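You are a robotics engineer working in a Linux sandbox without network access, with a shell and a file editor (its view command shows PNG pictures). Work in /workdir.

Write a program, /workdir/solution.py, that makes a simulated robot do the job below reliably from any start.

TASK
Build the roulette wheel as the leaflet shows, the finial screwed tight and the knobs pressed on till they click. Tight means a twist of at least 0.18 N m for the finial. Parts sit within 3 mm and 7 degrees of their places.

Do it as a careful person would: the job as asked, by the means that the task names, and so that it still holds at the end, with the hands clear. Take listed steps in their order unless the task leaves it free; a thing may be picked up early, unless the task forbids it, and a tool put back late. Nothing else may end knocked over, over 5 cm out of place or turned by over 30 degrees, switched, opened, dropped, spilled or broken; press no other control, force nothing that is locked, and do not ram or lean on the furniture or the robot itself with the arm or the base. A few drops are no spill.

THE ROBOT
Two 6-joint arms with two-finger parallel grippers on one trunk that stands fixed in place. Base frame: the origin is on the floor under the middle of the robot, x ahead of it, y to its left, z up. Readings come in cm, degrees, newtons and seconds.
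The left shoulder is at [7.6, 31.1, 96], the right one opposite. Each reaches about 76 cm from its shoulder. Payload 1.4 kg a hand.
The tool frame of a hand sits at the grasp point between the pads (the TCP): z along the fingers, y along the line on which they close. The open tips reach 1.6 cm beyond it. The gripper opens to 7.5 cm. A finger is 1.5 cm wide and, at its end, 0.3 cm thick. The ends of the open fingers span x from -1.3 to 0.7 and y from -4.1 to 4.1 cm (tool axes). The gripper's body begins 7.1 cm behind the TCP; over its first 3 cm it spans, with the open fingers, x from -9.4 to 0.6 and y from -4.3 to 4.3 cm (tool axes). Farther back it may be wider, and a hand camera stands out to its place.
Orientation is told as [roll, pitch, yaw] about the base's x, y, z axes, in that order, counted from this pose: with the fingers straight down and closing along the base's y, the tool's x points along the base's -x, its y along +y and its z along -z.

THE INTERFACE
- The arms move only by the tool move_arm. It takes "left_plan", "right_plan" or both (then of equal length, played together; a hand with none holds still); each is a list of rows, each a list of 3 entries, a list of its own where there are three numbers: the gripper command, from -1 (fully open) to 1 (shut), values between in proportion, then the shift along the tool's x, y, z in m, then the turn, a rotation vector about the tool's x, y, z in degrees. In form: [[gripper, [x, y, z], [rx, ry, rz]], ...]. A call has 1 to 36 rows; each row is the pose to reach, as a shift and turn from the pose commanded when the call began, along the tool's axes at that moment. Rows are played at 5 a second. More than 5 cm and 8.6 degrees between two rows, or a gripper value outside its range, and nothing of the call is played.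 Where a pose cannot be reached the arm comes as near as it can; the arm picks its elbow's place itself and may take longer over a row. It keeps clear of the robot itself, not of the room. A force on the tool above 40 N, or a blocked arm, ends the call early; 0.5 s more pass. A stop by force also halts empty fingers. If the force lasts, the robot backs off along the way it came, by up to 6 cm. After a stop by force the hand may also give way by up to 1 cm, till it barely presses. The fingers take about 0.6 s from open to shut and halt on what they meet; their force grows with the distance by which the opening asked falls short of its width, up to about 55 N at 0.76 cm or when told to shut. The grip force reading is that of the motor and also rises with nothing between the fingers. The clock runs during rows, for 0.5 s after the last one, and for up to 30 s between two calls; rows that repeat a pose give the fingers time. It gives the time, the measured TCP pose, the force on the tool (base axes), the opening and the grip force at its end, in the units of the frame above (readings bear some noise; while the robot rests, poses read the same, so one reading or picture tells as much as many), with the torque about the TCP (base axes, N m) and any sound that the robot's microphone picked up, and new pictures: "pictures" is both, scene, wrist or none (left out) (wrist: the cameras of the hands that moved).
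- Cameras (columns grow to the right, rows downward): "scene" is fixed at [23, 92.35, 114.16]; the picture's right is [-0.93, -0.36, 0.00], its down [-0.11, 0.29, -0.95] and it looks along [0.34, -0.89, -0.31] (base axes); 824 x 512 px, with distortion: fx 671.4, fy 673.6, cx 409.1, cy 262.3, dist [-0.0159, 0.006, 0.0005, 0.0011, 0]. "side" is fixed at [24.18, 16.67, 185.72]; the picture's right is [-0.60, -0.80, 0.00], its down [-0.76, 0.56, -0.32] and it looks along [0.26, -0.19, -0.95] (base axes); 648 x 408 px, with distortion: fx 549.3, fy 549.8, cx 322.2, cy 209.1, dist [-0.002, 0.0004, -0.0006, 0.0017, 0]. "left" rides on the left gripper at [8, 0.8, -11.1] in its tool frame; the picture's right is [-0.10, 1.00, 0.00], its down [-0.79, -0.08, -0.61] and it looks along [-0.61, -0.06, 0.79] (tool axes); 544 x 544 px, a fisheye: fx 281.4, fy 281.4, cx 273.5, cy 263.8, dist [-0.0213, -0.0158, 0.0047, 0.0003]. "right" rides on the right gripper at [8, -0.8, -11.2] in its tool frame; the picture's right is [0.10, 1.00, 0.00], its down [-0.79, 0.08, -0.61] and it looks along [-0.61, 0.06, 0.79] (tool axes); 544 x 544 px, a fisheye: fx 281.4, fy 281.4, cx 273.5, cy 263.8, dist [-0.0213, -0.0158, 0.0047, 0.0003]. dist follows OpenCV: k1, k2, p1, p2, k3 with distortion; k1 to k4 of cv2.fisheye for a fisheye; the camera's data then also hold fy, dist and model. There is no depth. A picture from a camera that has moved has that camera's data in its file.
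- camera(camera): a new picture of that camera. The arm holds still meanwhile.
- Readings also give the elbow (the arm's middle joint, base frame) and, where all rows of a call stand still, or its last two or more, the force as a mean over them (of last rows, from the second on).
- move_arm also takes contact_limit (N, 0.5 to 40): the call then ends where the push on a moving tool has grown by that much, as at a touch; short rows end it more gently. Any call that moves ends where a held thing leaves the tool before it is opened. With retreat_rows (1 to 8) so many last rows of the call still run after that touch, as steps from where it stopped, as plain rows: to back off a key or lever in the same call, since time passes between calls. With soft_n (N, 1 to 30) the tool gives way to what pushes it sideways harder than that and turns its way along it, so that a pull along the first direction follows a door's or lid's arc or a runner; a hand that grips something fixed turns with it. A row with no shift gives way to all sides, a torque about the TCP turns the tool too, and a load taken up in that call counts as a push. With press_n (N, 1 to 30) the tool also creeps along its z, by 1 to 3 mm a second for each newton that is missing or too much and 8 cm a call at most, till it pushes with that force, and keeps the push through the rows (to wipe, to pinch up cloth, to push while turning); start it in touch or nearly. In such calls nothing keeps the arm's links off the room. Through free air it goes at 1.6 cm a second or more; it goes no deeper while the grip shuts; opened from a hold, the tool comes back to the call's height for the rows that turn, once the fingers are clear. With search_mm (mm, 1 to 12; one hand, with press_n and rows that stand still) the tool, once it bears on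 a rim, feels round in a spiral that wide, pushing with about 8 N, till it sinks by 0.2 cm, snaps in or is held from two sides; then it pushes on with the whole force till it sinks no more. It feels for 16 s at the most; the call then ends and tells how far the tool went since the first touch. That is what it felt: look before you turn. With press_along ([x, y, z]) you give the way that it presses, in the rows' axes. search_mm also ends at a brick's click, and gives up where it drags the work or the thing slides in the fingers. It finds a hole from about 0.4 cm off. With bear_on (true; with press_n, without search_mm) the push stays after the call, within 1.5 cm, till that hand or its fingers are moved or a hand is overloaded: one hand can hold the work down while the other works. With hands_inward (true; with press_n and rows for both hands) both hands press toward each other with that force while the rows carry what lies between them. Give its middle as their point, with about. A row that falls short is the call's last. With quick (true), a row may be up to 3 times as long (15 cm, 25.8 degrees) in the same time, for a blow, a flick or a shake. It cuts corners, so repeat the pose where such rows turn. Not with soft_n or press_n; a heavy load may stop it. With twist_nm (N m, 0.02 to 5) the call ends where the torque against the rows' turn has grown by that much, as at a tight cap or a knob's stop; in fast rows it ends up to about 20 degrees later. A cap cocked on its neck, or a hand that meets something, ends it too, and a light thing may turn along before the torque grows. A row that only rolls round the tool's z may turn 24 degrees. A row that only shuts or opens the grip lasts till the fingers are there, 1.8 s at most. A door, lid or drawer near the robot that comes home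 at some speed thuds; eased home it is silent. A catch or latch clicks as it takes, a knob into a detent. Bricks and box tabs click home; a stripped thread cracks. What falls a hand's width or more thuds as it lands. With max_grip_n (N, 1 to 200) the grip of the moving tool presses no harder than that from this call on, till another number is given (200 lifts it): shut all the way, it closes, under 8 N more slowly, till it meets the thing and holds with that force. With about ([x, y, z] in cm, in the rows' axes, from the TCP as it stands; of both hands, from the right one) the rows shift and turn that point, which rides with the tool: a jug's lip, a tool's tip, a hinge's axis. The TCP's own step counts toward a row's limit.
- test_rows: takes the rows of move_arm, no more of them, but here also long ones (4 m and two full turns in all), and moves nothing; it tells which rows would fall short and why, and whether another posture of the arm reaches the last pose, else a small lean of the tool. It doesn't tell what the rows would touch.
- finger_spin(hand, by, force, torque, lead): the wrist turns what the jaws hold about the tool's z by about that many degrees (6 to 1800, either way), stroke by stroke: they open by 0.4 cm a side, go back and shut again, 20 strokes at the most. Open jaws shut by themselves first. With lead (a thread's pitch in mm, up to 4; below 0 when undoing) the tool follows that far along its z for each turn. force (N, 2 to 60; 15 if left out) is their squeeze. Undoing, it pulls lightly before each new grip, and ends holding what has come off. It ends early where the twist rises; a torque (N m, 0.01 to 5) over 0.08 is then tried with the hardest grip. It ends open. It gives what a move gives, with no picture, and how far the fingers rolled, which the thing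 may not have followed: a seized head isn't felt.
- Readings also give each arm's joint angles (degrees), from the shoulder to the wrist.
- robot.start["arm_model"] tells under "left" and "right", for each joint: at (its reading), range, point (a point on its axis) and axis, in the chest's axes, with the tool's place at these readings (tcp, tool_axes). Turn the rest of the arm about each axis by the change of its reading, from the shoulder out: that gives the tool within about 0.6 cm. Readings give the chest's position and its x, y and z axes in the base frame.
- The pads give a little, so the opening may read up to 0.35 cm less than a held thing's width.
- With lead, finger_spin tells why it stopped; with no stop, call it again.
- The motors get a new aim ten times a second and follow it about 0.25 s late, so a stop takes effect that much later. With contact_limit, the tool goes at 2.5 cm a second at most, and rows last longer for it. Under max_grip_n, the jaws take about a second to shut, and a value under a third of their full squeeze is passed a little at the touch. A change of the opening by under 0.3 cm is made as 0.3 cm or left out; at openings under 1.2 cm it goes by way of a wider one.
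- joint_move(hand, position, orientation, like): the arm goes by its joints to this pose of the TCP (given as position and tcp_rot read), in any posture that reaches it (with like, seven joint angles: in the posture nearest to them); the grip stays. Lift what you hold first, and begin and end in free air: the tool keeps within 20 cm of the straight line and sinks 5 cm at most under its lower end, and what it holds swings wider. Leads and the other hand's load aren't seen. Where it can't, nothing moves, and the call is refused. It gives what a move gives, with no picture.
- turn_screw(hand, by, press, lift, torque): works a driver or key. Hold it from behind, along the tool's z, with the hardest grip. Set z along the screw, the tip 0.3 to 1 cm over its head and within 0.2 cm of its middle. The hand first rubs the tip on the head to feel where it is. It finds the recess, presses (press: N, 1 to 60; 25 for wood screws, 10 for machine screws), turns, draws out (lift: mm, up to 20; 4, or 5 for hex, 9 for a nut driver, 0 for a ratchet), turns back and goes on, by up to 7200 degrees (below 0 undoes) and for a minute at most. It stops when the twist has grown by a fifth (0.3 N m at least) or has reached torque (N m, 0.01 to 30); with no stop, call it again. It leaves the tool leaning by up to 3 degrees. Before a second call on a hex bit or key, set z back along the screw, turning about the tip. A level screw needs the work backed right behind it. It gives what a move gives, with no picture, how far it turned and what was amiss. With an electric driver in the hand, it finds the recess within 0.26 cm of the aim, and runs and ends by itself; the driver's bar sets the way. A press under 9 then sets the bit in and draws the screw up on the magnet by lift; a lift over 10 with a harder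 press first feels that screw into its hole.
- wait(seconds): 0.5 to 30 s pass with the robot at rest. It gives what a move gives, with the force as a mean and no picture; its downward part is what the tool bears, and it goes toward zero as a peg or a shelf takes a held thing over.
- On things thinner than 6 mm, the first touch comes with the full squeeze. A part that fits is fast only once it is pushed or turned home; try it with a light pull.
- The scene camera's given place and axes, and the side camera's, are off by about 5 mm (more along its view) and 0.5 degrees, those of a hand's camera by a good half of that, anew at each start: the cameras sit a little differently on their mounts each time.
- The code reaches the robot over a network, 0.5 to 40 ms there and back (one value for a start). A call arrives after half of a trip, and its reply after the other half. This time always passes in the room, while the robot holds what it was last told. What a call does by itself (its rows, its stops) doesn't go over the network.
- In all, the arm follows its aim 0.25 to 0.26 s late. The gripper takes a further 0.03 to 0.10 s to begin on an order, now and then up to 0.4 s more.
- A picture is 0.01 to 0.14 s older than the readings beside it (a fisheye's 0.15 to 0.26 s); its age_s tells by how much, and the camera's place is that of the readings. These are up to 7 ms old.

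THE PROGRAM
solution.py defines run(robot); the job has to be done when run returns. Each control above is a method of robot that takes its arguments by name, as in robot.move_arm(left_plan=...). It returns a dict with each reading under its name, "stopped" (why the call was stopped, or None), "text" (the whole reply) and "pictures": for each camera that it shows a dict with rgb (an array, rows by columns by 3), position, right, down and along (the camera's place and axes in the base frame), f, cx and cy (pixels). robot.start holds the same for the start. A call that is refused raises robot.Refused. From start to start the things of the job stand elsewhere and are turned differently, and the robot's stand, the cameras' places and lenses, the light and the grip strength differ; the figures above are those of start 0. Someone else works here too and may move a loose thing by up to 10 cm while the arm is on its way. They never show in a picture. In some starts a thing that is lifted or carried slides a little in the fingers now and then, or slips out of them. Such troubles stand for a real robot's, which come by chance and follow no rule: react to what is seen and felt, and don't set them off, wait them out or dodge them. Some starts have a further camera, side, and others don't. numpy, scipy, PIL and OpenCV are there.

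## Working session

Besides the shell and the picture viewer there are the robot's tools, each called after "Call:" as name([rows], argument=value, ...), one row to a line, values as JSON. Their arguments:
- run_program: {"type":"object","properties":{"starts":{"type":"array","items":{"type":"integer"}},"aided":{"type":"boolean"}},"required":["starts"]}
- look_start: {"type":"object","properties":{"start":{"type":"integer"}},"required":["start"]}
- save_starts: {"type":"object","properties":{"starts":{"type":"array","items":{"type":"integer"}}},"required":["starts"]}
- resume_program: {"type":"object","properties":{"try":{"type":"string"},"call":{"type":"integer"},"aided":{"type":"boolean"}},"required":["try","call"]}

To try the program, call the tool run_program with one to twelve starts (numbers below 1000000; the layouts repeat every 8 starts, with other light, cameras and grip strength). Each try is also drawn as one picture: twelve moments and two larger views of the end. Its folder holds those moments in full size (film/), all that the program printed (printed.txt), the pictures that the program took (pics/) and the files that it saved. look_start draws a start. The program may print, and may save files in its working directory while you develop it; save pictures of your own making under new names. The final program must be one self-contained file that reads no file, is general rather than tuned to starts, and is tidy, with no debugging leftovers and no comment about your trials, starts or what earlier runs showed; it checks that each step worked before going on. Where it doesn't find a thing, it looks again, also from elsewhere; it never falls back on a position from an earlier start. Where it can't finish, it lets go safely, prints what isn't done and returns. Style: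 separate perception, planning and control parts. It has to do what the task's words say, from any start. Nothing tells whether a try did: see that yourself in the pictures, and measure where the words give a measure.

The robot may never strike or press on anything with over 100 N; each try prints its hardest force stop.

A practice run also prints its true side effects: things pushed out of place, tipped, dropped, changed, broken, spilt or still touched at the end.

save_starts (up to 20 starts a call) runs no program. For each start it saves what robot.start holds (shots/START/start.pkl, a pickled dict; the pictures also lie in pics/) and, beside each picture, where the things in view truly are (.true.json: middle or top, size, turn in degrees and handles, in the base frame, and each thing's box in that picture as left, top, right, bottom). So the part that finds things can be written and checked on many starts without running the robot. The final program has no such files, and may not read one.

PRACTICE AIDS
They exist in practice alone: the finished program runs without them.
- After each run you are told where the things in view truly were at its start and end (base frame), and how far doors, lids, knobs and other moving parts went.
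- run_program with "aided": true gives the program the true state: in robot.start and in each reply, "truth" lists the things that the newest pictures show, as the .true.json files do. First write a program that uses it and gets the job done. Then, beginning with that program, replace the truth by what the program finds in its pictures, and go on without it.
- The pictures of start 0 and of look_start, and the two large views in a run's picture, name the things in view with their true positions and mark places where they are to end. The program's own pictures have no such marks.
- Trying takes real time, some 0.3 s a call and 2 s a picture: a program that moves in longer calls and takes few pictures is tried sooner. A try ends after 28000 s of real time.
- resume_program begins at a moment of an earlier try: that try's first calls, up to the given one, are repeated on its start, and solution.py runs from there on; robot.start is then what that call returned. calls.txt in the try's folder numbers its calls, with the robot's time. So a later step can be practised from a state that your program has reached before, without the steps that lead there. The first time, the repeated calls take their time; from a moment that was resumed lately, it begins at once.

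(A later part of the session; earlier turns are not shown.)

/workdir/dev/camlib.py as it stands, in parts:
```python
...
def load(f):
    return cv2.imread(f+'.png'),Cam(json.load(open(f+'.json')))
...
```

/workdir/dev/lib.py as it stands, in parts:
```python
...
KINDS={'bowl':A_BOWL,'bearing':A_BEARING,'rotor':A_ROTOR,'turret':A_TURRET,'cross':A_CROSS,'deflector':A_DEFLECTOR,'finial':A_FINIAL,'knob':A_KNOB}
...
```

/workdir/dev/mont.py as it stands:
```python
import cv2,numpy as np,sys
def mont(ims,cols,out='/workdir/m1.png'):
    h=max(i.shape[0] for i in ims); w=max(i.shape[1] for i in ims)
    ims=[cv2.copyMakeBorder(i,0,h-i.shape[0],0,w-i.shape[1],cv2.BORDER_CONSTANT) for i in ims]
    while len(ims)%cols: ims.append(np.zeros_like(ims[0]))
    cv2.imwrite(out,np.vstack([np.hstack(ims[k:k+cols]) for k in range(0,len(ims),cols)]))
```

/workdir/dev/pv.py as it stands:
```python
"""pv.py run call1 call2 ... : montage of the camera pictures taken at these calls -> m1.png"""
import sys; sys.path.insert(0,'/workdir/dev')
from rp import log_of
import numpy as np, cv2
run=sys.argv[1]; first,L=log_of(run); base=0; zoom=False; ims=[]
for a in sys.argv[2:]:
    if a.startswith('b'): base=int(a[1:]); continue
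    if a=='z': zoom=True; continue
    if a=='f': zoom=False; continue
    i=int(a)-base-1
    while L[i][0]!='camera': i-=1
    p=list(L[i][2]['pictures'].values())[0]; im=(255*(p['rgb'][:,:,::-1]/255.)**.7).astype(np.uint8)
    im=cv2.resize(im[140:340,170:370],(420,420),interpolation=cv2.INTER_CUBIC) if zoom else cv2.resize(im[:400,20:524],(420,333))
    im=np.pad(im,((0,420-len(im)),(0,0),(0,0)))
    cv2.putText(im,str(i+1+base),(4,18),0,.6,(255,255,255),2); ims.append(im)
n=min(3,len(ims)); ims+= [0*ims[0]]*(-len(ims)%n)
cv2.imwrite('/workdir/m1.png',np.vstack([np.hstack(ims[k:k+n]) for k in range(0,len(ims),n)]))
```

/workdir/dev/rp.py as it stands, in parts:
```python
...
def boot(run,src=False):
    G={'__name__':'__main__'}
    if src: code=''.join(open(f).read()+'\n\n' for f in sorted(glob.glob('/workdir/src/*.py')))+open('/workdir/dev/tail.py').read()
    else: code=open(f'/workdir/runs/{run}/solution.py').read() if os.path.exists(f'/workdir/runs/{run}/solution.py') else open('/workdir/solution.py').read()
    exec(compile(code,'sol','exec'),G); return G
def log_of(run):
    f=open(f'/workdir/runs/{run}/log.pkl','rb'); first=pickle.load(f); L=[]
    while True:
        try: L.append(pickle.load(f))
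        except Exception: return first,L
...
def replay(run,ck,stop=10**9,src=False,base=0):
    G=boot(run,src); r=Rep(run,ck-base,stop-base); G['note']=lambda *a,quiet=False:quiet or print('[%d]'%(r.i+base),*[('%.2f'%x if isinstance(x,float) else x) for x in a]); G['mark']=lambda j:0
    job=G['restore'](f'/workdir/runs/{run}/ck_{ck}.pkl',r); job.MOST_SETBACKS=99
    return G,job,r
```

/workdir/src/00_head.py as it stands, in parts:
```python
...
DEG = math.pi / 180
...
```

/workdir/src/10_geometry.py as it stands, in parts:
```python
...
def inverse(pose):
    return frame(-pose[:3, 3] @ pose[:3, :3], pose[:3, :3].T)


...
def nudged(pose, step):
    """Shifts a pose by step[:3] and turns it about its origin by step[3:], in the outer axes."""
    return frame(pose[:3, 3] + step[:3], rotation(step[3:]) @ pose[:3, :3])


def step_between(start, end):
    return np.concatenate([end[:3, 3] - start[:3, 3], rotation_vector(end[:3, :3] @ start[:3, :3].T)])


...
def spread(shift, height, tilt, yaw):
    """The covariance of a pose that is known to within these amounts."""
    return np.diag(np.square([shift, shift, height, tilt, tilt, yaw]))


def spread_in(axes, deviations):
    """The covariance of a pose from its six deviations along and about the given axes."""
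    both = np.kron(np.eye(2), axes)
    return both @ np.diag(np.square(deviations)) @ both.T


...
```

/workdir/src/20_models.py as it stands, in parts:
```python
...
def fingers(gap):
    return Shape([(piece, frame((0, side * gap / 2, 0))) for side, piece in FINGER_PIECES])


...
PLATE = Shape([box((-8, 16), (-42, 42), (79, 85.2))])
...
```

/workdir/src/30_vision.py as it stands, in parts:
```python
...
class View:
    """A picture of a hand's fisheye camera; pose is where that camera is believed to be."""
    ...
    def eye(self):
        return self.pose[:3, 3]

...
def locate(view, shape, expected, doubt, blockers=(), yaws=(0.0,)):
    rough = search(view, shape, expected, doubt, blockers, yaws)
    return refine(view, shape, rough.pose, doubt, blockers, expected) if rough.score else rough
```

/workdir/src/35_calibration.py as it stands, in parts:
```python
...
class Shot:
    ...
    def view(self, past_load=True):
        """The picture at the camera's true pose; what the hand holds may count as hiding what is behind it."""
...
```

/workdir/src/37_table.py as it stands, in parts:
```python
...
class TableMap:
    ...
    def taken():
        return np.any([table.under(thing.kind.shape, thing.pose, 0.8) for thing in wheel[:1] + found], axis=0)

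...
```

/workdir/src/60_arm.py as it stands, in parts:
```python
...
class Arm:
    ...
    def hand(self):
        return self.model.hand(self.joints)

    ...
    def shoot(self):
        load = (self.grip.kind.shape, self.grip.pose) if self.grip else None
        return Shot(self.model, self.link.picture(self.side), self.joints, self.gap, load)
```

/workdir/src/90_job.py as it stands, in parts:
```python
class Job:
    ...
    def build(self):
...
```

```bash
cd /workdir; cat dev/q1.py; ls dev; ls runs | tail -30; grep -l "left the tool" runs/*/notes.txt
```

```text
import sys; sys.path.insert(0,'dev')
from rp import *
run,a,b=sys.argv[1],int(sys.argv[2]),int(sys.argv[3])
first,L=log_of(run)
for i in range(a,b):
    n,kw,r=L[i]
    if n=='camera': print(i+1,'camera',kw); continue
    side='left' if 'left_plan' in kw else 'right'
    rows=kw[side+'_plan']
    print(i+1,side,len(rows),'g%.2f'%rows[-1][0],np.round(np.array(rows[-1][1])*100,2),r[side+'_position'],r[side+'_tcp_rot'],r[side+'_finger_gap'],r[side+'_joint angles'],r.get('stopped') or '')
a1.py
a2.py
a3.py
a4.py
a5.py
a6.py
ba.py
ba_finger.py
base0.py
base1.py
bl.py
bowl18.pkl
bowlfit.py
build.sh
cal18.py
camlib.py
core0.py
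cu.py
e1.py
e2.py
ent.py
err18.pkl
errfit.py
errfit2.py
exp.py
exp2.py
finger3d.py
fit_rotor.py
fit_tray.py
hull.py
kin18.pkl
kin_probe.py
lib.py
mont.py
plate.py
plate2.py
plate_R.pkl
probe_an.py
pv.py
q1.py
q2.py
rp.py
stiff.py
surveys.pkl
t1.py
t10.py
t2.py
t3.py
t4.py
t5.py
t6.py
t7.py
t8.py
t9.py
t_kin.py
t_kin2.py
t_mount.py
t_spot.py
tail.py
v1.py
029_start18
030_start18
031_start18
032_start18
033_start18
034_start18
035_start18
036_start24
037_start24
038_start104
038_start105
038_start106
038_start107
038_start108
038_start109
038_start110
038_start111
039_start104
039_start105
039_start106
040_start104
040_start105
041_start106
042_start106
043_start112
043_start113
043_start114
043_start115
043_start116
043_start117
runs/043_start115/notes.txt
```

```bash
cd /workdir; python dev/q1.py 043_start115 76 116 | cut -c1-200 | grep -n camera | head -20;  python - <<'E'
import sys; sys.path.insert(0,'dev')
from rp import *
first,L=log_of('043_start115')
print(L[80][2]['text'])
print(L[80][1])
E
cat runs/043_start115/calls.txt | sed -n 75,90p
```

```text
1:77 camera {'camera': 'right'}
4:80 camera {'camera': 'right'}
11:87 camera {'camera': 'left'}
14:90 camera {'camera': 'left'}
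17:93 camera {'camera': 'left'}
20:96 camera {'camera': 'left'}
23:99 camera {'camera': 'left'}
27:103 camera {'camera': 'right'}
30:106 camera {'camera': 'right'}
33:109 camera {'camera': 'right'}
36:112 camera {'camera': 'right'}
39:115 camera {'camera': 'right'}
time: 186.7
left_position: [28.6, 48.46, 97.92]
left_tcp_rot: [-3.4, -2.9, 39.9]
left_force: [0.4, 1.1, 0.4]
left_ft_torque: [-0.01, 0.0, 0.03]
left_finger_gap: 3.5
left_grasp_force: 0.0
left_joint angles: [-41.0, 11.3, 0.0, 92.0, 73.9, 86.6, -1.1]
left_elbow: [11.39, 34.69, 121.9]
right_position: [35.53, -54.78, 83.56]
right_tcp_rot: [-2.4, -7.4, -86.8]
right_force: [-1.6, 1.7, -0.8]
right_ft_torque: [0.03, -0.03, 0.02]
right_finger_gap: 0.0
right_grasp_force: 40.7
right_joint angles: [-41.6, 34.4, 0.0, 92.2, 49.9, 97.0, 45.1]
right_elbow: [18.61, -41.2, 117.81]
right joints allow a turn about the tool's z of: [70.0, -170.0]
chest position: [0.0, 0.01, 96.0]
chest axes: [[1.0, 0.0, 0.0], [0.0, 1.0, 0.0], [0.0, 0.0, 1.0]]
stopped in row 8 (right hand): the held thing left the tool; the commanded pose is now the measured one
{'right_plan': [[1.0, [-0.0019897945983933596, -0.0007252082389267934, -0.014027811369317647], [-0.07007536173131775, 0.06959283675820525, -0.0015951470701032122]], [1.0, [0.005274972393740569, 0.019644660529224787, -0.02294078190059068], [0.18388122321384726, 0.02030049038289949, 0.23437711229493682]], [1.0, [0.016990627727729617, 0.04443659394032107, -0.02722649766006981], [0.4931738225529292, -0.05926823035634851, 0.5304737799591188]], [1.0, [0.030448087585553195, 0.06829102242229176, -0.03171213278556266], [0.7941044175441048, -0.15180314009700105, 0.8281893905691062]], [1.0, [0.04557819568109181, 0.09108273048505225, -0.036386455241942034], [1.0857998566821119, -0.25685286900731413, 1.1276990065236459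]], [1.0, [0.062302770227415746, 0.1126916153012397, -0.041237207869109366], [1.367393724034608, -0.3739145395007244, 1.4291751211327983]], [1.0, [0.0805349673372875, 0.13300335654470513, -0.04625116587455892], [1.6380282404587636, -0.5024310721398757, 1.7327870340607996]], [1.0, [0.10017969460223426, 0.1519100598877532, -0.05141420034168803], [1.896856697198178, -0.6417883663283767, 2.0387001565183707]], [1.0, [0.12113407297761909, 0.16931087018205854, -0.05671134759263495], [2.143046479457843, -0.7913124119824541, 2.3470752385211555]], [1.0, [0.1432879447533277, 0.18511255048299116, -0.062126884199044385], [2.375782737408835, -0.9502664039152766, 2.658067511335879]], [1.0, [0.16652442505537907, 0.1992300232561046, -0.0676444073792932], [2.5942727572345468, -1.1178479470916152, 2.9718257397544803]], [1.0, [0.19072049400511823, 0.21158687032494927, -0.07324692046014888], [2.797751075233637, -1.2931864589259499, 3.2884911810849284]], [1.0, [0.2157476263748606, 0.22211578838036405, -0.07891692301247048], [2.985485362640788, -1.4753408907259147, 3.6081964508699738]], [1.0, [0.24147245532431383, 0.23075899716260398, -0.08463650519935044], [3.1567830889378583, -1.663297904346953, 3.931064298818798]], [1.0, [0.26775746659075383, 0.23746859774163942, -0.09038744580125709], [3.310998947656254, -1.855970649004095, 4.257206302333321]], [1.0, [0.29446171933384824, 0.2422068786499835, -0.09615131331219501], [3.447543001722518, -2.0521982876808966, 4.586721489412623]], [1.0, [0.31675745122573923, 0.24453116687933016, -0.09509763216852121], [3.54180219684313, -2.2131797730379454, 4.853334611607834]], [1.0, [0.3185587356539965, 0.24443091983057708, -0.08090890412787374], [3.535464725344836, -2.213757807810298, 4.854277072477187]], [1.0, [0.3185587356539965, 0.24443091983057708, -0.08090890412787374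], [3.535464725344836, -2.213757807810298, 4.854277072477187]]]}
75 176.5 s camera
76 179.5 s move_arm
77 179.5 s camera
78 180.7 s move_arm
79 183.8 s move_arm
80 183.8 s camera
81 186.7 s move_arm
82 187.8 s move_arm
83 191.1 s move_arm
84 193.5 s move_arm
85 195.0 s move_arm
86 198.1 s move_arm
87 198.1 s camera
88 200.3 s move_arm
89 203.5 s move_arm
90 203.5 s camera
```

```bash
cd /workdir; python dev/pv.py 043_start115 103 106 109 112 115 118
```

```text
(no output)
```

View /workdir/m1.png

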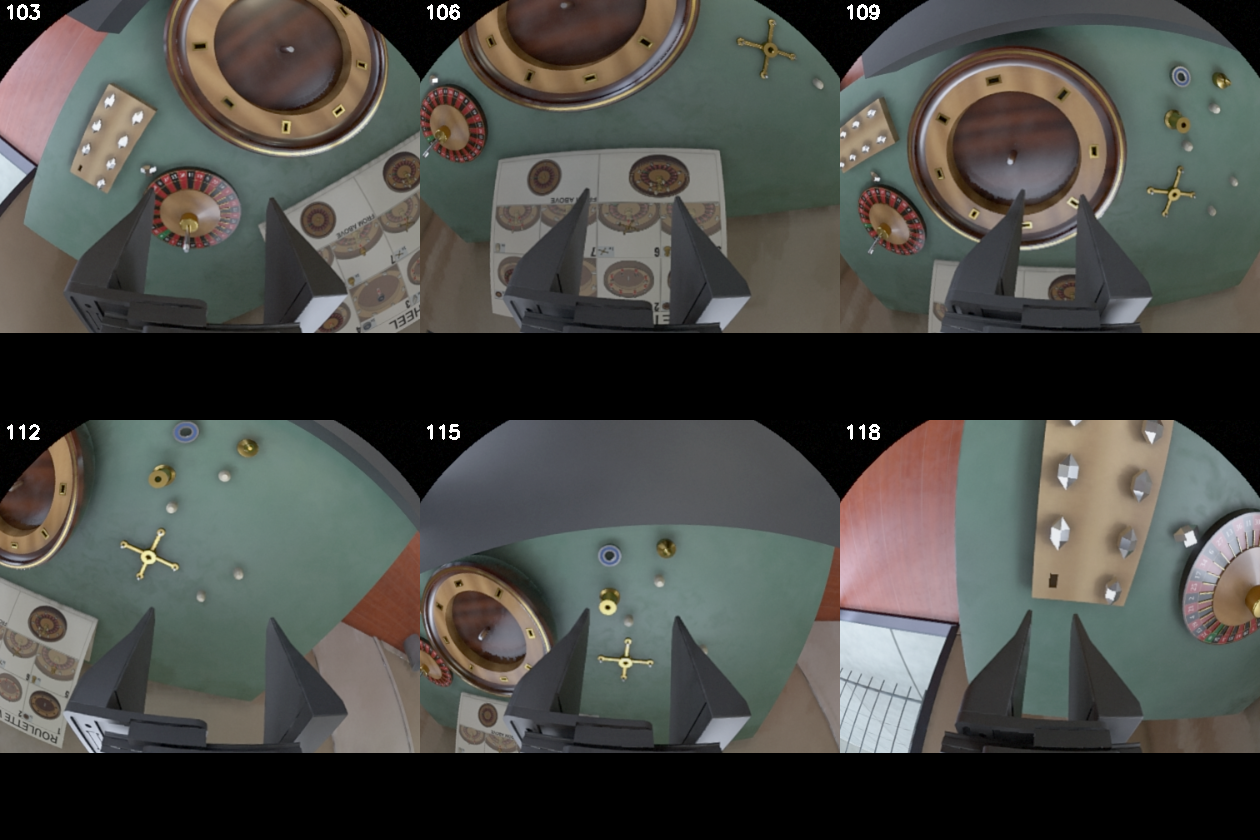

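```bash
cd /workdir; cat > dev/held_data.py <<'E'
import sys; sys.path.insert(0,'dev')
from rp import *
import re
run=sys.argv[1]
cks=sorted(int(re.findall(r'ck_(\d+)',p)[0]) for p in glob.glob(f'runs/{run}/ck_*.pkl'))
G,job,r=replay(run,cks[0]); G['note']=lambda *a,**k:0
D=[]; old=G['Grip'].update; shoot=G['Arm'].shoot; last=[None]
def sh(s): last[0]=shoot(s); return last[0]
G['Arm'].shoot=sh
def upd(s,view):
    if not hasattr(s,'first'): s.first=s.taken.copy(); s.id=r.i
    sh_=last[0]
    D.append(dict(call=r.i,id=s.id,kind=s.kind.name,first=s.first,lean=s.lean,picture=sh_.picture,hand=view.hand,cam=view.pose,gap=sh_.gap))
    return old(s,view)
G['Grip'].update=upd
try: job.build()
except Exception as e: print(run,'end',repr(e)[:80],len(D))
pickle.dump(D,open(f'/tmp/held_{run}.pkl','wb'))
E
(for s in 112 113 114; do python dev/held_data.py 043_start$s; done) & (for s in 115 116 117; do python dev/held_data.py 043_start$s; done); wait
```

```text
043_start115 end End((448, 'move_arm')) 22
043_start112 end End((1040, 'move_arm')) 56
043_start116 end End((880, 'move_arm')) 50
043_start113 end End((652, 'move_arm')) 25
```

```bash
cd /workdir; cat > dev/held_an.py <<'E'
exec(open('dev/lib.py').read())
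D=[]
for s in range(112,118):
    for d in pickle.load(open(f'/tmp/held_043_start{s}.pkl','rb')): d['run']=s; D.append(d)
print(len(D))
def mk(d):
    v=View(d['picture'],d['cam']); v.hand=d['hand']; v.blockers=[(fingers(d['gap']),d['hand'],0.08),(PLATE,np.eye(4),1.3)]; return v
if __name__=='__main__':
  for d in D:
    if d['kind']=='deflector' and d['run']!=112: continue
    v=mk(d); k=KINDS[d['kind']]; e=v.hand@d['first']; ax=v.hand[:3,:3]
    m=locate(v,k.shape,e,spread_in(ax,[0.1,0.1,0.1,1*DEG,2*DEG,1*DEG]))
    sc=np.repeat([1,DEG],3)
    L=[locate(v,k.shape,nudged(e,np.r_[0,0,0,t*DEG*ax[:,1]]),spread_in(ax,[0.25,0.05,0.25,1*DEG,6*DEG,1*DEG])+spread(0,.4,0,0)) for t in (0,-10,10)]
    b=max(L,key=lambda m:m.score)
    print(d['run'],d['call'],d['kind'][:3],'%3.0f'%(d['lean']/DEG),'%.2f %.2f'%(m.score,m.share),step_between(d['first'],inverse(v.hand)@m.pose)[[0,1,2,4]]/sc[[0,1,2,4]],'|',np.array([x.score for x in L]),step_between(d['first'],inverse(v.hand)@b.pose)[[0,2,4]]/sc[[0,2,4]])
E
python dev/held_an.py
```

```text
272
112 81 def  30 0.89 0.73 [-0.02 -0.    0.01  1.19] | [0.89 0.6  0.59] [-0.05  0.05  1.25]
112 85 def  30 0.88 0.73 [-0.05 -0.01 -0.03 -0.67] | [0.88 0.88 0.64] [-0.08  0.01 -0.84]
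112 89 def  30 0.88 0.73 [-0.03 -0.   -0.01 -0.13] | [0.88 0.57 0.64] [-0.04  0.01 -0.27]
112 115 def  25 0.78 0.78 [-0.04 -0.03 -0.    0.49] | [0.79 0.77 0.56] [-0.08  0.06  0.33]
112 118 def  25 0.77 0.76 [-0.03 -0.01  0.    0.53] | [0.57 0.67 0.79] [0.5  0.18 1.76]
112 122 def  25 0.77 0.78 [-0.03  0.   -0.02 -0.24] | [0.78 0.8  0.77] [-0.06  0.01 -0.71]
112 143 def  15 0.76 0.81 [ 0.   -0.01  0.   -0.04] | [0.76 0.55 0.49] [-0.02  0.03 -0.34]
112 146 def  15 0.83 0.80 [-0.03 -0.   -0.   -0.84] | [0.82 0.81 0.74] [-0.1   0.08 -1.8 ]
112 150 def  15 0.86 0.80 [-0.03 -0.    0.01 -0.73] | [0.86 0.52 0.58] [-0.11  0.12 -1.57]
112 181 def  45 0.80 0.70 [ 0.   -0.01  0.02  0.66] | [0.8  0.81 0.86] [0.18 0.04 8.92]
112 184 def  45 0.80 0.72 [0.01 0.01 0.02 0.46] | [0.8  0.71 0.86] [0.18 0.05 8.65]
112 186 def  45 0.97 0.70 [0.02 0.   0.02 0.16] | [0.97 0.86 0.94] [-0.    0.04 -0.16]
112 205 def  15 0.86 0.76 [-0.02 -0.02 -0.   -0.86] | [0.88 0.82 0.81] [-0.1   0.08 -2.07]
112 208 def  15 0.71 0.76 [-0.    0.01  0.01 -0.62] | [0.72 0.45 0.74] [ 0.47  0.85 12.71]
112 210 def  15 0.84 0.76 [-0.01  0.   -0.01 -1.21] | [0.76 0.55 0.72] [-0.06  0.02 11.85]
112 230 def  10 0.83 0.76 [-0.03 -0.02 -0.    0.32] | [0.81 0.83 0.8 ] [-0.18  0.17 -1.52]
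112 233 def  10 0.86 0.76 [-0.05 -0.04  0.    0.08] | [0.87 0.78 0.84] [-0.18  0.18 -1.57]
112 235 def  10 0.84 0.76 [-0.04 -0.04 -0.01  0.2 ] | [0.83 0.83 0.84] [-0.05  0.03  0.68]
112 265 def  25 0.77 0.73 [-0.01 -0.   -0.01  0.85] | [0.77 0.77 0.77] [-0.02 -0.    0.65]
112 268 def  25 0.80 0.73 [-0.04 -0.02 -0.01 -0.28] | [0.8  0.7  0.76] [-0.08  0.05 -0.6 ]
112 270 def  25 0.81 0.73 [0.   0.   0.   0.04] | [0.81 0.57 0.61] [0.   0.01 0.13]
112 289 def  10 0.71 0.76 [-0.02 -0.01  0.01  0.13] | [0.7  0.71 0.71] [-0.    0.02  1.2 ]
112 292 def  10 0.80 0.76 [-0.02 -0.01  0.02  0.27] | [0.8  0.8  0.79] [-0.16  0.18 -1.45]
112 294 def  10 0.78 0.76 [-0.01 -0.01  0.02  0.51] | [0.79 0.78 0.79] [-0.02  0.07  1.17]
112 336 bea  15 0.90 0.86 [-0.03  0.01  0.04  0.17] | [0.9 0.9 0.9] [-0.06  0.07 -0.02]
112 339 bea  15 0.93 0.86 [-0.07  0.01  0.07 -0.36] | [0.93 0.93 0.93] [-0.09  0.11 -0.52]
112 342 bea  15 0.94 0.86 [-0.05  0.01  0.05 -0.41] | [0.94 0.94 0.94] [-0.07  0.07 -0.54]
112 362 rot  35 0.91 0.91 [-0.03 -0.    0.    0.12] | [0.91 0.59 0.53] [-0.03  0.    0.12]
112 365 rot  35 0.93 0.91 [-0.04  0.01  0.03  0.02] | [0.93 0.64 0.52] [-0.04  0.03  0.02]
112 367 rot  35 0.92 0.91 [-0.04  0.    0.02  0.04] | [0.92 0.64 0.53] [-0.04  0.02  0.03]
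112 389 tur  15 0.89 0.80 [-0.01  0.02  0.02 -0.07] | [0.9  0.81 0.9 ] [-0.01  0.02 -0.02]
112 392 tur  15 0.92 0.80 [-0.    0.03  0.   -0.12] | [0.92 0.81 0.92] [-0.    0.01 -0.14]
112 395 tur  15 0.90 0.80 [-0.    0.03  0.01 -0.06] | [0.91 0.8  0.91] [-0.    0.01 -0.07]
112 416 cro  30 0.87 0.75 [ 0.1   0.04 -0.06  1.17] | [0.87 0.55 0.57] [ 0.1  -0.07  1.18]
112 419 cro  30 0.84 0.75 [ 0.12  0.02 -0.11  1.22] | [0.84 0.56 0.6 ] [ 0.13 -0.12  1.24]
112 421 cro  30 0.84 0.75 [ 0.11  0.03 -0.09  1.36] | [0.84 0.54 0.59] [ 0.12 -0.11  1.37]
112 440 fin  20 0.94 0.73 [0.02 0.02 0.03 1.53] | [0.94 0.95 0.94] [0.02 0.03 1.52]
112 443 fin  20 0.93 0.72 [0.02 0.   0.04 1.63] | [0.93 0.93 0.93] [0.01 0.05 1.57]
112 445 fin  20 0.93 0.73 [0.01 0.02 0.04 1.57] | [0.92 0.93 0.92] [0.01 0.05 1.69]
112 615 kno  10 0.97 0.40 [-0.    0.02  0.03 -0.54] | [0.97 0.98 0.95] [ 0.02 -0.12 -6.85]
112 618 kno  10 0.96 0.40 [-0.02  0.03  0.05 -0.85] | [0.92 0.96 0.89] [-0.03 -0.05 -7.65]
112 620 kno  10 0.92 0.40 [-0.    0.03  0.04 -0.57] | [0.94 0.94 0.93] [-0.01 -0.09 -7.79]
112 664 kno  10 0.97 0.45 [-0.03  0.02  0.05 -0.71] | [0.97 0.97 0.96] [ 0.01 -0.14 -7.68]
112 667 kno  10 0.95 0.42 [-0.    0.02  0.01 -0.17] | [0.95 0.96 0.95] [ 0.08 -0.24 -7.27]
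112 669 kno  10 0.89 0.44 [-0.02  0.02  0.01 -0.4 ] | [0.89 0.91 0.9 ] [ 0.03 -0.19 -8.08]
112 856 kno  15 0.96 0.50 [ 0.01  0.03  0.07 -0.46] | [0.96 0.94 0.96] [-0.04  0.16  0.49]
112 859 kno  15 0.98 0.48 [ 0.02  0.01  0.05 -0.58] | [0.98 0.98 0.98] [-0.01  0.08 -0.83]
112 861 kno  15 0.76 0.45 [ 0.06  0.01 -0.06  1.06] | [0.83 0.84 0.88] [ 0.22 -0.17  9.86]
112 882 kno  15 0.97 0.45 [ 0.01 -0.    0.03 -0.6 ] | [0.97 0.97 0.95] [ 0.01  0.03 -1.49]
112 884 kno  15 0.90 0.45 [ 0.05 -0.   -0.    0.67] | [0.91 0.81 0.9 ] [0.08 0.03 3.68]
112 901 kno  15 0.89 0.48 [0.05 0.   0.02 0.36] | [0.94 0.9  0.94] [0.04 0.13 6.09]
112 903 kno  15 0.83 0.45 [ 0.07 -0.01  0.01  0.92] | [0.89 0.68 0.9 ] [0.1  0.11 9.33]
112 919 kno  15 0.94 0.48 [ 0.01  0.02  0.06 -0.4 ] | [0.94 0.94 0.95] [-0.01  0.21  7.43]
112 994 kno  10 0.97 0.46 [-0.04  0.01  0.01 -0.52] | [0.97 0.95 0.94] [-0.08  0.08  0.05]
112 997 kno  10 0.91 0.46 [-0.    0.02 -0.05  0.47] | [0.91 0.95 0.88] [ 0.08 -0.29 -6.13]
112 999 kno  10 0.95 0.46 [-0.02  0.02 -0.02  0.48] | [0.93 0.94 0.91] [ 0.06 -0.28 -7.39]
114 342 bea -25 0.94 0.80 [ 0.11  0.01  0.14 -0.77] | [0.94 0.93 0.94] [0.15 0.14 1.7 ]
114 350 bea -25 0.93 0.92 [ 0.11  0.01  0.14 -0.91] | [0.93 0.92 0.94] [0.16 0.14 1.8 ]
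114 357 bea -25 0.92 0.92 [ 0.11  0.01  0.14 -0.89] | [0.92 0.93 0.93] [0.16 0.14 1.88]
114 371 bea -25 0.91 0.92 [ 0.09  0.    0.15 -1.98] | [0.92 0.92 0.92] [ -0.01   0.03 -11.58]
114 373 bea -25 0.91 0.92 [ 0.1   0.    0.13 -1.71] | [0.91 0.92 0.92] [ -0.     0.02 -11.43]
114 388 bea -25 0.92 0.92 [ 0.09  0.01  0.14 -2.12] | [0.93 0.94 0.92] [ -0.01   0.02 -11.54]
114 390 bea -25 0.92 0.91 [ 0.09  0.    0.14 -1.86] | [0.93 0.93 0.92] [ -0.01   0.03 -11.44]
114 414 bea -25 0.93 0.91 [ 0.1   0.    0.14 -1.71] | [0.94 0.94 0.95] [0.15 0.15 1.52]
114 431 bea  10 0.93 0.86 [ 0.08 -0.    0.04 -0.11] | [0.93 0.93 0.93] [ 0.08  0.04 -0.16]
114 434 bea  10 0.91 0.86 [ 0.07 -0.    0.05 -0.41] | [0.91 0.92 0.91] [ 0.06  0.06 -0.49]
114 436 bea  10 0.90 0.86 [ 0.09 -0.01  0.02 -0.24] | [0.9 0.9 0.9] [ 0.09  0.01 -0.13]
114 455 rot  10 0.89 0.85 [-0.01 -0.03 -0.   -0.18] | [0.89 0.69 0.71] [-0.01 -0.   -0.17]
114 458 rot  10 0.92 0.83 [-0.03 -0.02  0.   -0.47] | [0.92 0.72 0.71] [-0.03  0.   -0.47]
114 460 rot  10 0.93 0.83 [-0.01 -0.02  0.02  0.07] | [0.93 0.7  0.71] [-0.01  0.02  0.06]
114 478 tur  10 0.93 0.70 [-0.    0.02 -0.   -0.13] | [0.94 0.86 0.8 ] [-0.  -0.  -0.1]
114 481 tur  10 0.96 0.70 [ 0.03  0.01 -0.06 -0.21] | [0.96 0.84 0.97] [ 0.02 -0.05 -0.26]
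114 483 tur  10 0.97 0.70 [ 0.03  0.01 -0.05 -0.17] | [0.97 0.85 0.97] [ 0.03 -0.06 -0.23]
114 508 cro  10 0.89 0.59 [ 0.11 -0.01 -0.04  0.41] | [0.89 0.89 0.89] [ 0.11 -0.04  0.42]
114 511 cro  10 0.94 0.59 [ 0.13 -0.01 -0.07  0.4 ] | [0.93 0.93 0.93] [ 0.14 -0.08  0.39]
114 513 cro  10 0.92 0.58 [ 0.13  0.   -0.05  0.56] | [0.92 0.92 0.92] [ 0.13 -0.05  0.57]
114 582 fin  -5 0.00 0.00 [-0.  0.  0.  0.] | [0. 0. 0.] [-0.  0.  0.]
114 585 fin  -5 0.90 0.73 [0.12 0.01 0.13 1.15] | [0.9  0.67 0.9 ] [0.11 0.16 1.41]
114 587 fin  -5 0.89 0.74 [0.13 0.01 0.11 0.9 ] | [0.9  0.71 0.91] [0.12 0.14 1.35]
114 766 kno  10 0.99 0.43 [-0.01 -0.01 -0.02  0.11] | [0.99 0.99 0.99] [ 0.   -0.05 -0.52]
114 769 kno  10 0.90 0.45 [-0.01 -0.02 -0.01  0.31] | [0.94 0.91 0.9 ] [ 0.   -0.01  2.59]
114 771 kno  10 0.89 0.42 [-0.02 -0.01 -0.02  0.55] | [0.89 0.9  0.91] [-0.05  0.16  7.61]
114 798 kno  10 0.96 0.52 [-0.04  0.    0.01 -0.39] | [0.97 0.97 0.96] [ 0.02 -0.21 -6.58]
114 801 kno  10 0.93 0.49 [-0.02 -0.01 -0.02  0.22] | [0.94 0.9  0.94] [-0.01 -0.04  0.28]
114 803 kno  10 0.87 0.53 [-0.   -0.01 -0.   -0.11] | [0.87 0.91 0.82] [ 0.05 -0.21 -6.27]
114 827 kno  15 0.97 0.47 [-0.06 -0.   -0.03  0.18] | [0.97 0.97 0.98] [-0.09  0.12  5.93]
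114 830 kno  15 0.96 0.49 [-0.04 -0.01 -0.03  0.53] | [0.96 0.97 0.96] [ 0.02 -0.31 -7.87]
114 832 kno  15 0.97 0.49 [-0.06 -0.01 -0.03  0.24] | [0.97 0.97 0.95] [-0.06 -0.04 -0.2 ]
114 856 kno   0 0.98 0.43 [-0.01 -0.    0.04 -1.1 ] | [0.99 0.98 0.98] [-0.05  0.1  -1.2 ]
114 859 kno   0 0.97 0.43 [-0.   -0.    0.03 -0.76] | [0.97 0.97 0.98] [-0.17  0.45  7.43]
114 862 kno   0 0.98 0.42 [ 0.01 -0.01  0.02 -0.33] | [0.98 0.98 0.98] [-0.12  0.34  6.62]
116 293 bea   0 0.88 0.86 [-0.09  0.01  0.08  0.22] | [0.88 0.88 0.89] [-0.12  0.12 -0.07]
116 296 bea   0 0.85 0.86 [-0.08 -0.    0.07 -0.34] | [0.85 0.85 0.85] [-0.11  0.1  -0.61]
116 298 bea   0 0.89 0.86 [-0.06 -0.    0.05  0.39] | [0.89 0.89 0.89] [-0.08  0.08  0.14]
116 319 rot  50 0.92 0.91 [-0.01  0.01  0.01  0.67] | [0.92 0.62 0.54] [-0.01  0.01  0.66]
116 322 rot  50 0.92 0.91 [-0.01  0.01  0.01  0.7 ] | [0.92 0.59 0.53] [-0.01  0.01  0.7 ]
116 324 rot  50 0.91 0.91 [-0.01  0.01  0.01  0.59] | [0.91 0.59 0.53] [-0.01  0.01  0.59]
116 347 tur  10 0.86 0.73 [0.03 0.   0.03 0.19] | [0.86 0.77 0.87] [0.03 0.04 0.28]
116 350 tur  10 0.94 0.72 [ 0.06  0.02 -0.04 -0.15] | [0.94 0.81 0.93] [ 0.06 -0.05 -0.18]
116 352 tur  10 0.94 0.72 [ 0.05  0.03 -0.03 -0.2 ] | [0.94 0.8  0.94] [ 0.05 -0.04 -0.19]
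116 373 cro  15 0.90 0.64 [ 0.07  0.02 -0.01  0.58] | [0.9  0.9  0.74] [ 0.07 -0.01  0.55]
116 376 cro  15 0.90 0.64 [ 0.09  0.03 -0.04  0.56] | [0.9  0.89 0.73] [ 0.1  -0.05  0.6 ]
116 378 cro  15 0.90 0.64 [ 0.09  0.01 -0.04  0.46] | [0.9  0.91 0.72] [ 0.1  -0.05  0.46]
116 405 fin  -5 0.00 0.00 [ 0. -0.  0.  0.] | [0. 0. 0.] [0. 0. 0.]
116 408 fin  -5 0.88 0.72 [-0.08 -0.02 -0.02  0.39] | [0.88 0.88 0.59] [-0.09 -0.01  0.44]
116 410 fin  -5 0.85 0.72 [-0.14 -0.    0.09  0.36] | [0.86 0.78 0.67] [-0.18  0.17  0.26]
116 594 kno   5 0.98 0.44 [-0.03  0.    0.03 -0.7 ] | [0.96 0.97 0.98] [-0.14  0.33  6.1 ]
116 597 kno   5 0.95 0.47 [-0.01  0.03  0.01  0.  ] | [0.89 0.89 0.91] [-0.04  0.21 10.14]
116 600 kno   5 0.87 0.48 [ 0.01  0.05 -0.05  1.03] | [0.86 0.84 0.92] [0.   0.11 9.62]
116 627 kno  10 0.99 0.47 [ 0.01  0.   -0.   -0.04] | [0.99 0.99 0.98] [ 0.02 -0.02 -0.31]
116 630 kno  10 0.95 0.46 [ 0.05 -0.01 -0.07  1.44] | [0.97 0.97 0.96] [ 0.18 -0.4  -5.31]
116 632 kno  10 0.93 0.46 [ 0.02  0.01 -0.    0.22] | [0.93 0.93 0.93] [-0.    0.12  5.21]
116 657 kno  -5 0.95 0.29 [-0.02 -0.01  0.   -0.41] | [0.96 0.97 0.96] [ 0.01 -0.17 -5.71]
116 660 kno  -5 0.99 0.44 [-0.02  0.   -0.01  0.02] | [0.99 0.96 0.99] [-0.15  0.28  4.99]
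116 678 kno   5 0.96 0.48 [-0.07  0.01 -0.03 -0.13] | [0.96 0.94 0.94] [-0.07 -0.05 -1.52]
116 681 kno   5 0.92 0.50 [-0.09 -0.01  0.03 -1.14] | [0.97 0.96 0.96] [-0.16  0.1  -2.47]
116 683 kno   5 0.97 0.48 [-0.07  0.01 -0.   -0.36] | [0.98 0.98 0.97] [-0.02 -0.2  -6.96]
117 274 bea  10 0.93 0.83 [-0.01 -0.    0.03 -0.27] | [0.93 0.93 0.93] [-0.02  0.06 -0.43]
117 277 bea  10 0.93 0.83 [-0.   -0.01  0.   -1.08] | [0.93 0.93 0.93] [-0.   -0.   -1.06]
117 279 bea  10 0.93 0.83 [ 0.01 -0.01 -0.01 -0.99] | [0.93 0.93 0.93] [ 0.01 -0.01 -1.03]
117 297 rot  10 0.84 0.84 [-0.01 -0.04  0.01 -0.11] | [0.84 0.66 0.68] [-0.01  0.01 -0.1 ]
117 300 rot  10 0.86 0.84 [-0.05 -0.02  0.02 -1.31] | [0.87 0.66 0.68] [-0.05  0.02 -1.34]
117 302 rot  10 0.84 0.83 [ 0.01 -0.03  0.05  0.31] | [0.85 0.71 0.68] [0.01 0.05 0.36]
117 322 tur  10 0.94 0.73 [-0.01  0.01  0.01 -0.27] | [0.94 0.82 0.95] [-0.01  0.01 -0.25]
117 325 tur  10 0.93 0.72 [ 0.01  0.   -0.03 -0.63] | [0.93 0.76 0.79] [ 0.01 -0.04 -0.69]
117 327 tur  10 0.94 0.72 [ 0.01  0.01 -0.03 -0.48] | [0.94 0.81 0.79] [ 0.01 -0.03 -0.51]
117 349 cro  10 0.90 0.63 [ 0.04 -0.02  0.02  0.38] | [0.9  0.89 0.88] [0.04 0.02 0.4 ]
117 352 cro  10 0.90 0.63 [ 0.06 -0.03 -0.01  0.12] | [0.9  0.9  0.72] [ 0.06 -0.01  0.14]
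117 354 cro  10 0.90 0.63 [ 0.06 -0.02 -0.   -0.04] | [0.9  0.9  0.86] [ 0.06 -0.   -0.06]
117 372 fin -20 0.88 0.78 [-0.05 -0.03  0.05  0.6 ] | [0.87 0.81 0.87] [-0.08  0.09  0.62]
117 375 fin -20 0.90 0.79 [-0.    0.    0.01  0.89] | [0.9  0.76 0.89] [-0.    0.01  0.89]
117 377 fin -20 0.90 0.78 [-0.02 -0.01  0.05  1.05] | [0.9  0.79 0.76] [-0.03  0.07  1.16]
117 546 kno  10 0.96 0.44 [-0.02  0.01  0.   -0.05] | [0.95 0.96 0.95] [ 0.05 -0.21 -6.98]
117 549 kno  10 0.93 0.44 [-0.01 -0.   -0.02  0.25] | [0.92 0.9  0.91] [-0.02  0.03  2.39]
117 551 kno  10 0.87 0.47 [-0.02 -0.03 -0.   -0.27] | [0.7  0.87 0.89] [-0.09  0.19  4.11]
117 576 kno  10 0.98 0.41 [-0.   -0.02 -0.01  0.42] | [0.98 0.97 0.98] [-0.02  0.12  6.43]
117 579 kno  10 0.95 0.42 [ 0.    0.01 -0.06  0.57] | [0.96 0.95 0.94] [ 0.07 -0.17  0.11]
117 581 kno  10 0.86 0.37 [-0.02 -0.01  0.02  0.3 ] | [0.86 0.83 0.84] [-0.09  0.17  3.56]
117 603 kno  10 0.89 0.37 [-0.04  0.01 -0.01 -0.06] | [0.91 0.91 0.87] [ 0.09 -0.35 -7.19]
117 605 kno  10 0.89 0.41 [-0.02 -0.   -0.01  0.05] | [0.89 0.85 0.91] [-0.09  0.21  5.69]
117 635 kno  15 0.97 0.45 [-0.06 -0.02 -0.05  0.04] | [0.97 0.97 0.95] [ 0.01 -0.29 -7.34]
117 638 kno  15 0.92 0.43 [-0.07 -0.   -0.03  0.1 ] | [0.93 0.92 0.94] [-0.11  0.19  8.9 ]
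117 640 kno  15 0.92 0.45 [-0.09  0.   -0.01 -0.19] | [0.93 0.93 0.95] [-0.17  0.26  7.83]
117 670 kno -20 0.00 0.00 [0. 0. 0. 0.] | [0. 0. 0.] [0. 0. 0.]
117 673 kno -20 0.94 0.59 [ 0.27 -0.02  0.17 -0.7 ] | [0.94 0.82 0.93] [0.19 0.32 0.32]
117 675 kno -20 0.92 0.59 [ 0.27 -0.03  0.17 -0.81] | [0.93 0.77 0.86] [0.15 0.39 0.19]
117 687 kno -20 0.94 0.62 [ 0.28 -0.04  0.16 -0.  ] | [0.92 0.78 0.89] [0.18 0.37 1.69]
117 689 kno -20 0.97 0.66 [ 0.27 -0.04  0.18 -1.29] | [0.98 0.79 0.96] [ 0.2   0.31 -0.68]
117 701 kno -20 0.95 0.65 [ 0.27 -0.04  0.18 -1.17] | [0.94 0.84 0.9 ] [0.2  0.32 0.07]
117 708 kno -20 0.98 0.66 [ 0.26 -0.04  0.19 -1.44] | [0.99 0.98 0.99] [0.08 0.53 1.22]
117 757 kno  10 0.97 0.40 [-0.01 -0.01 -0.01  0.14] | [0.97 0.97 0.97] [-0.05  0.14  5.77]
117 760 kno  10 0.91 0.40 [-0.01 -0.   -0.01  0.41] | [0.93 0.88 0.91] [-0.01  0.01  1.5 ]
117 762 kno  10 0.89 0.40 [-0.02 -0.02  0.01  0.15] | [0.91 0.88 0.9 ] [-0.03  0.05  1.61]
```

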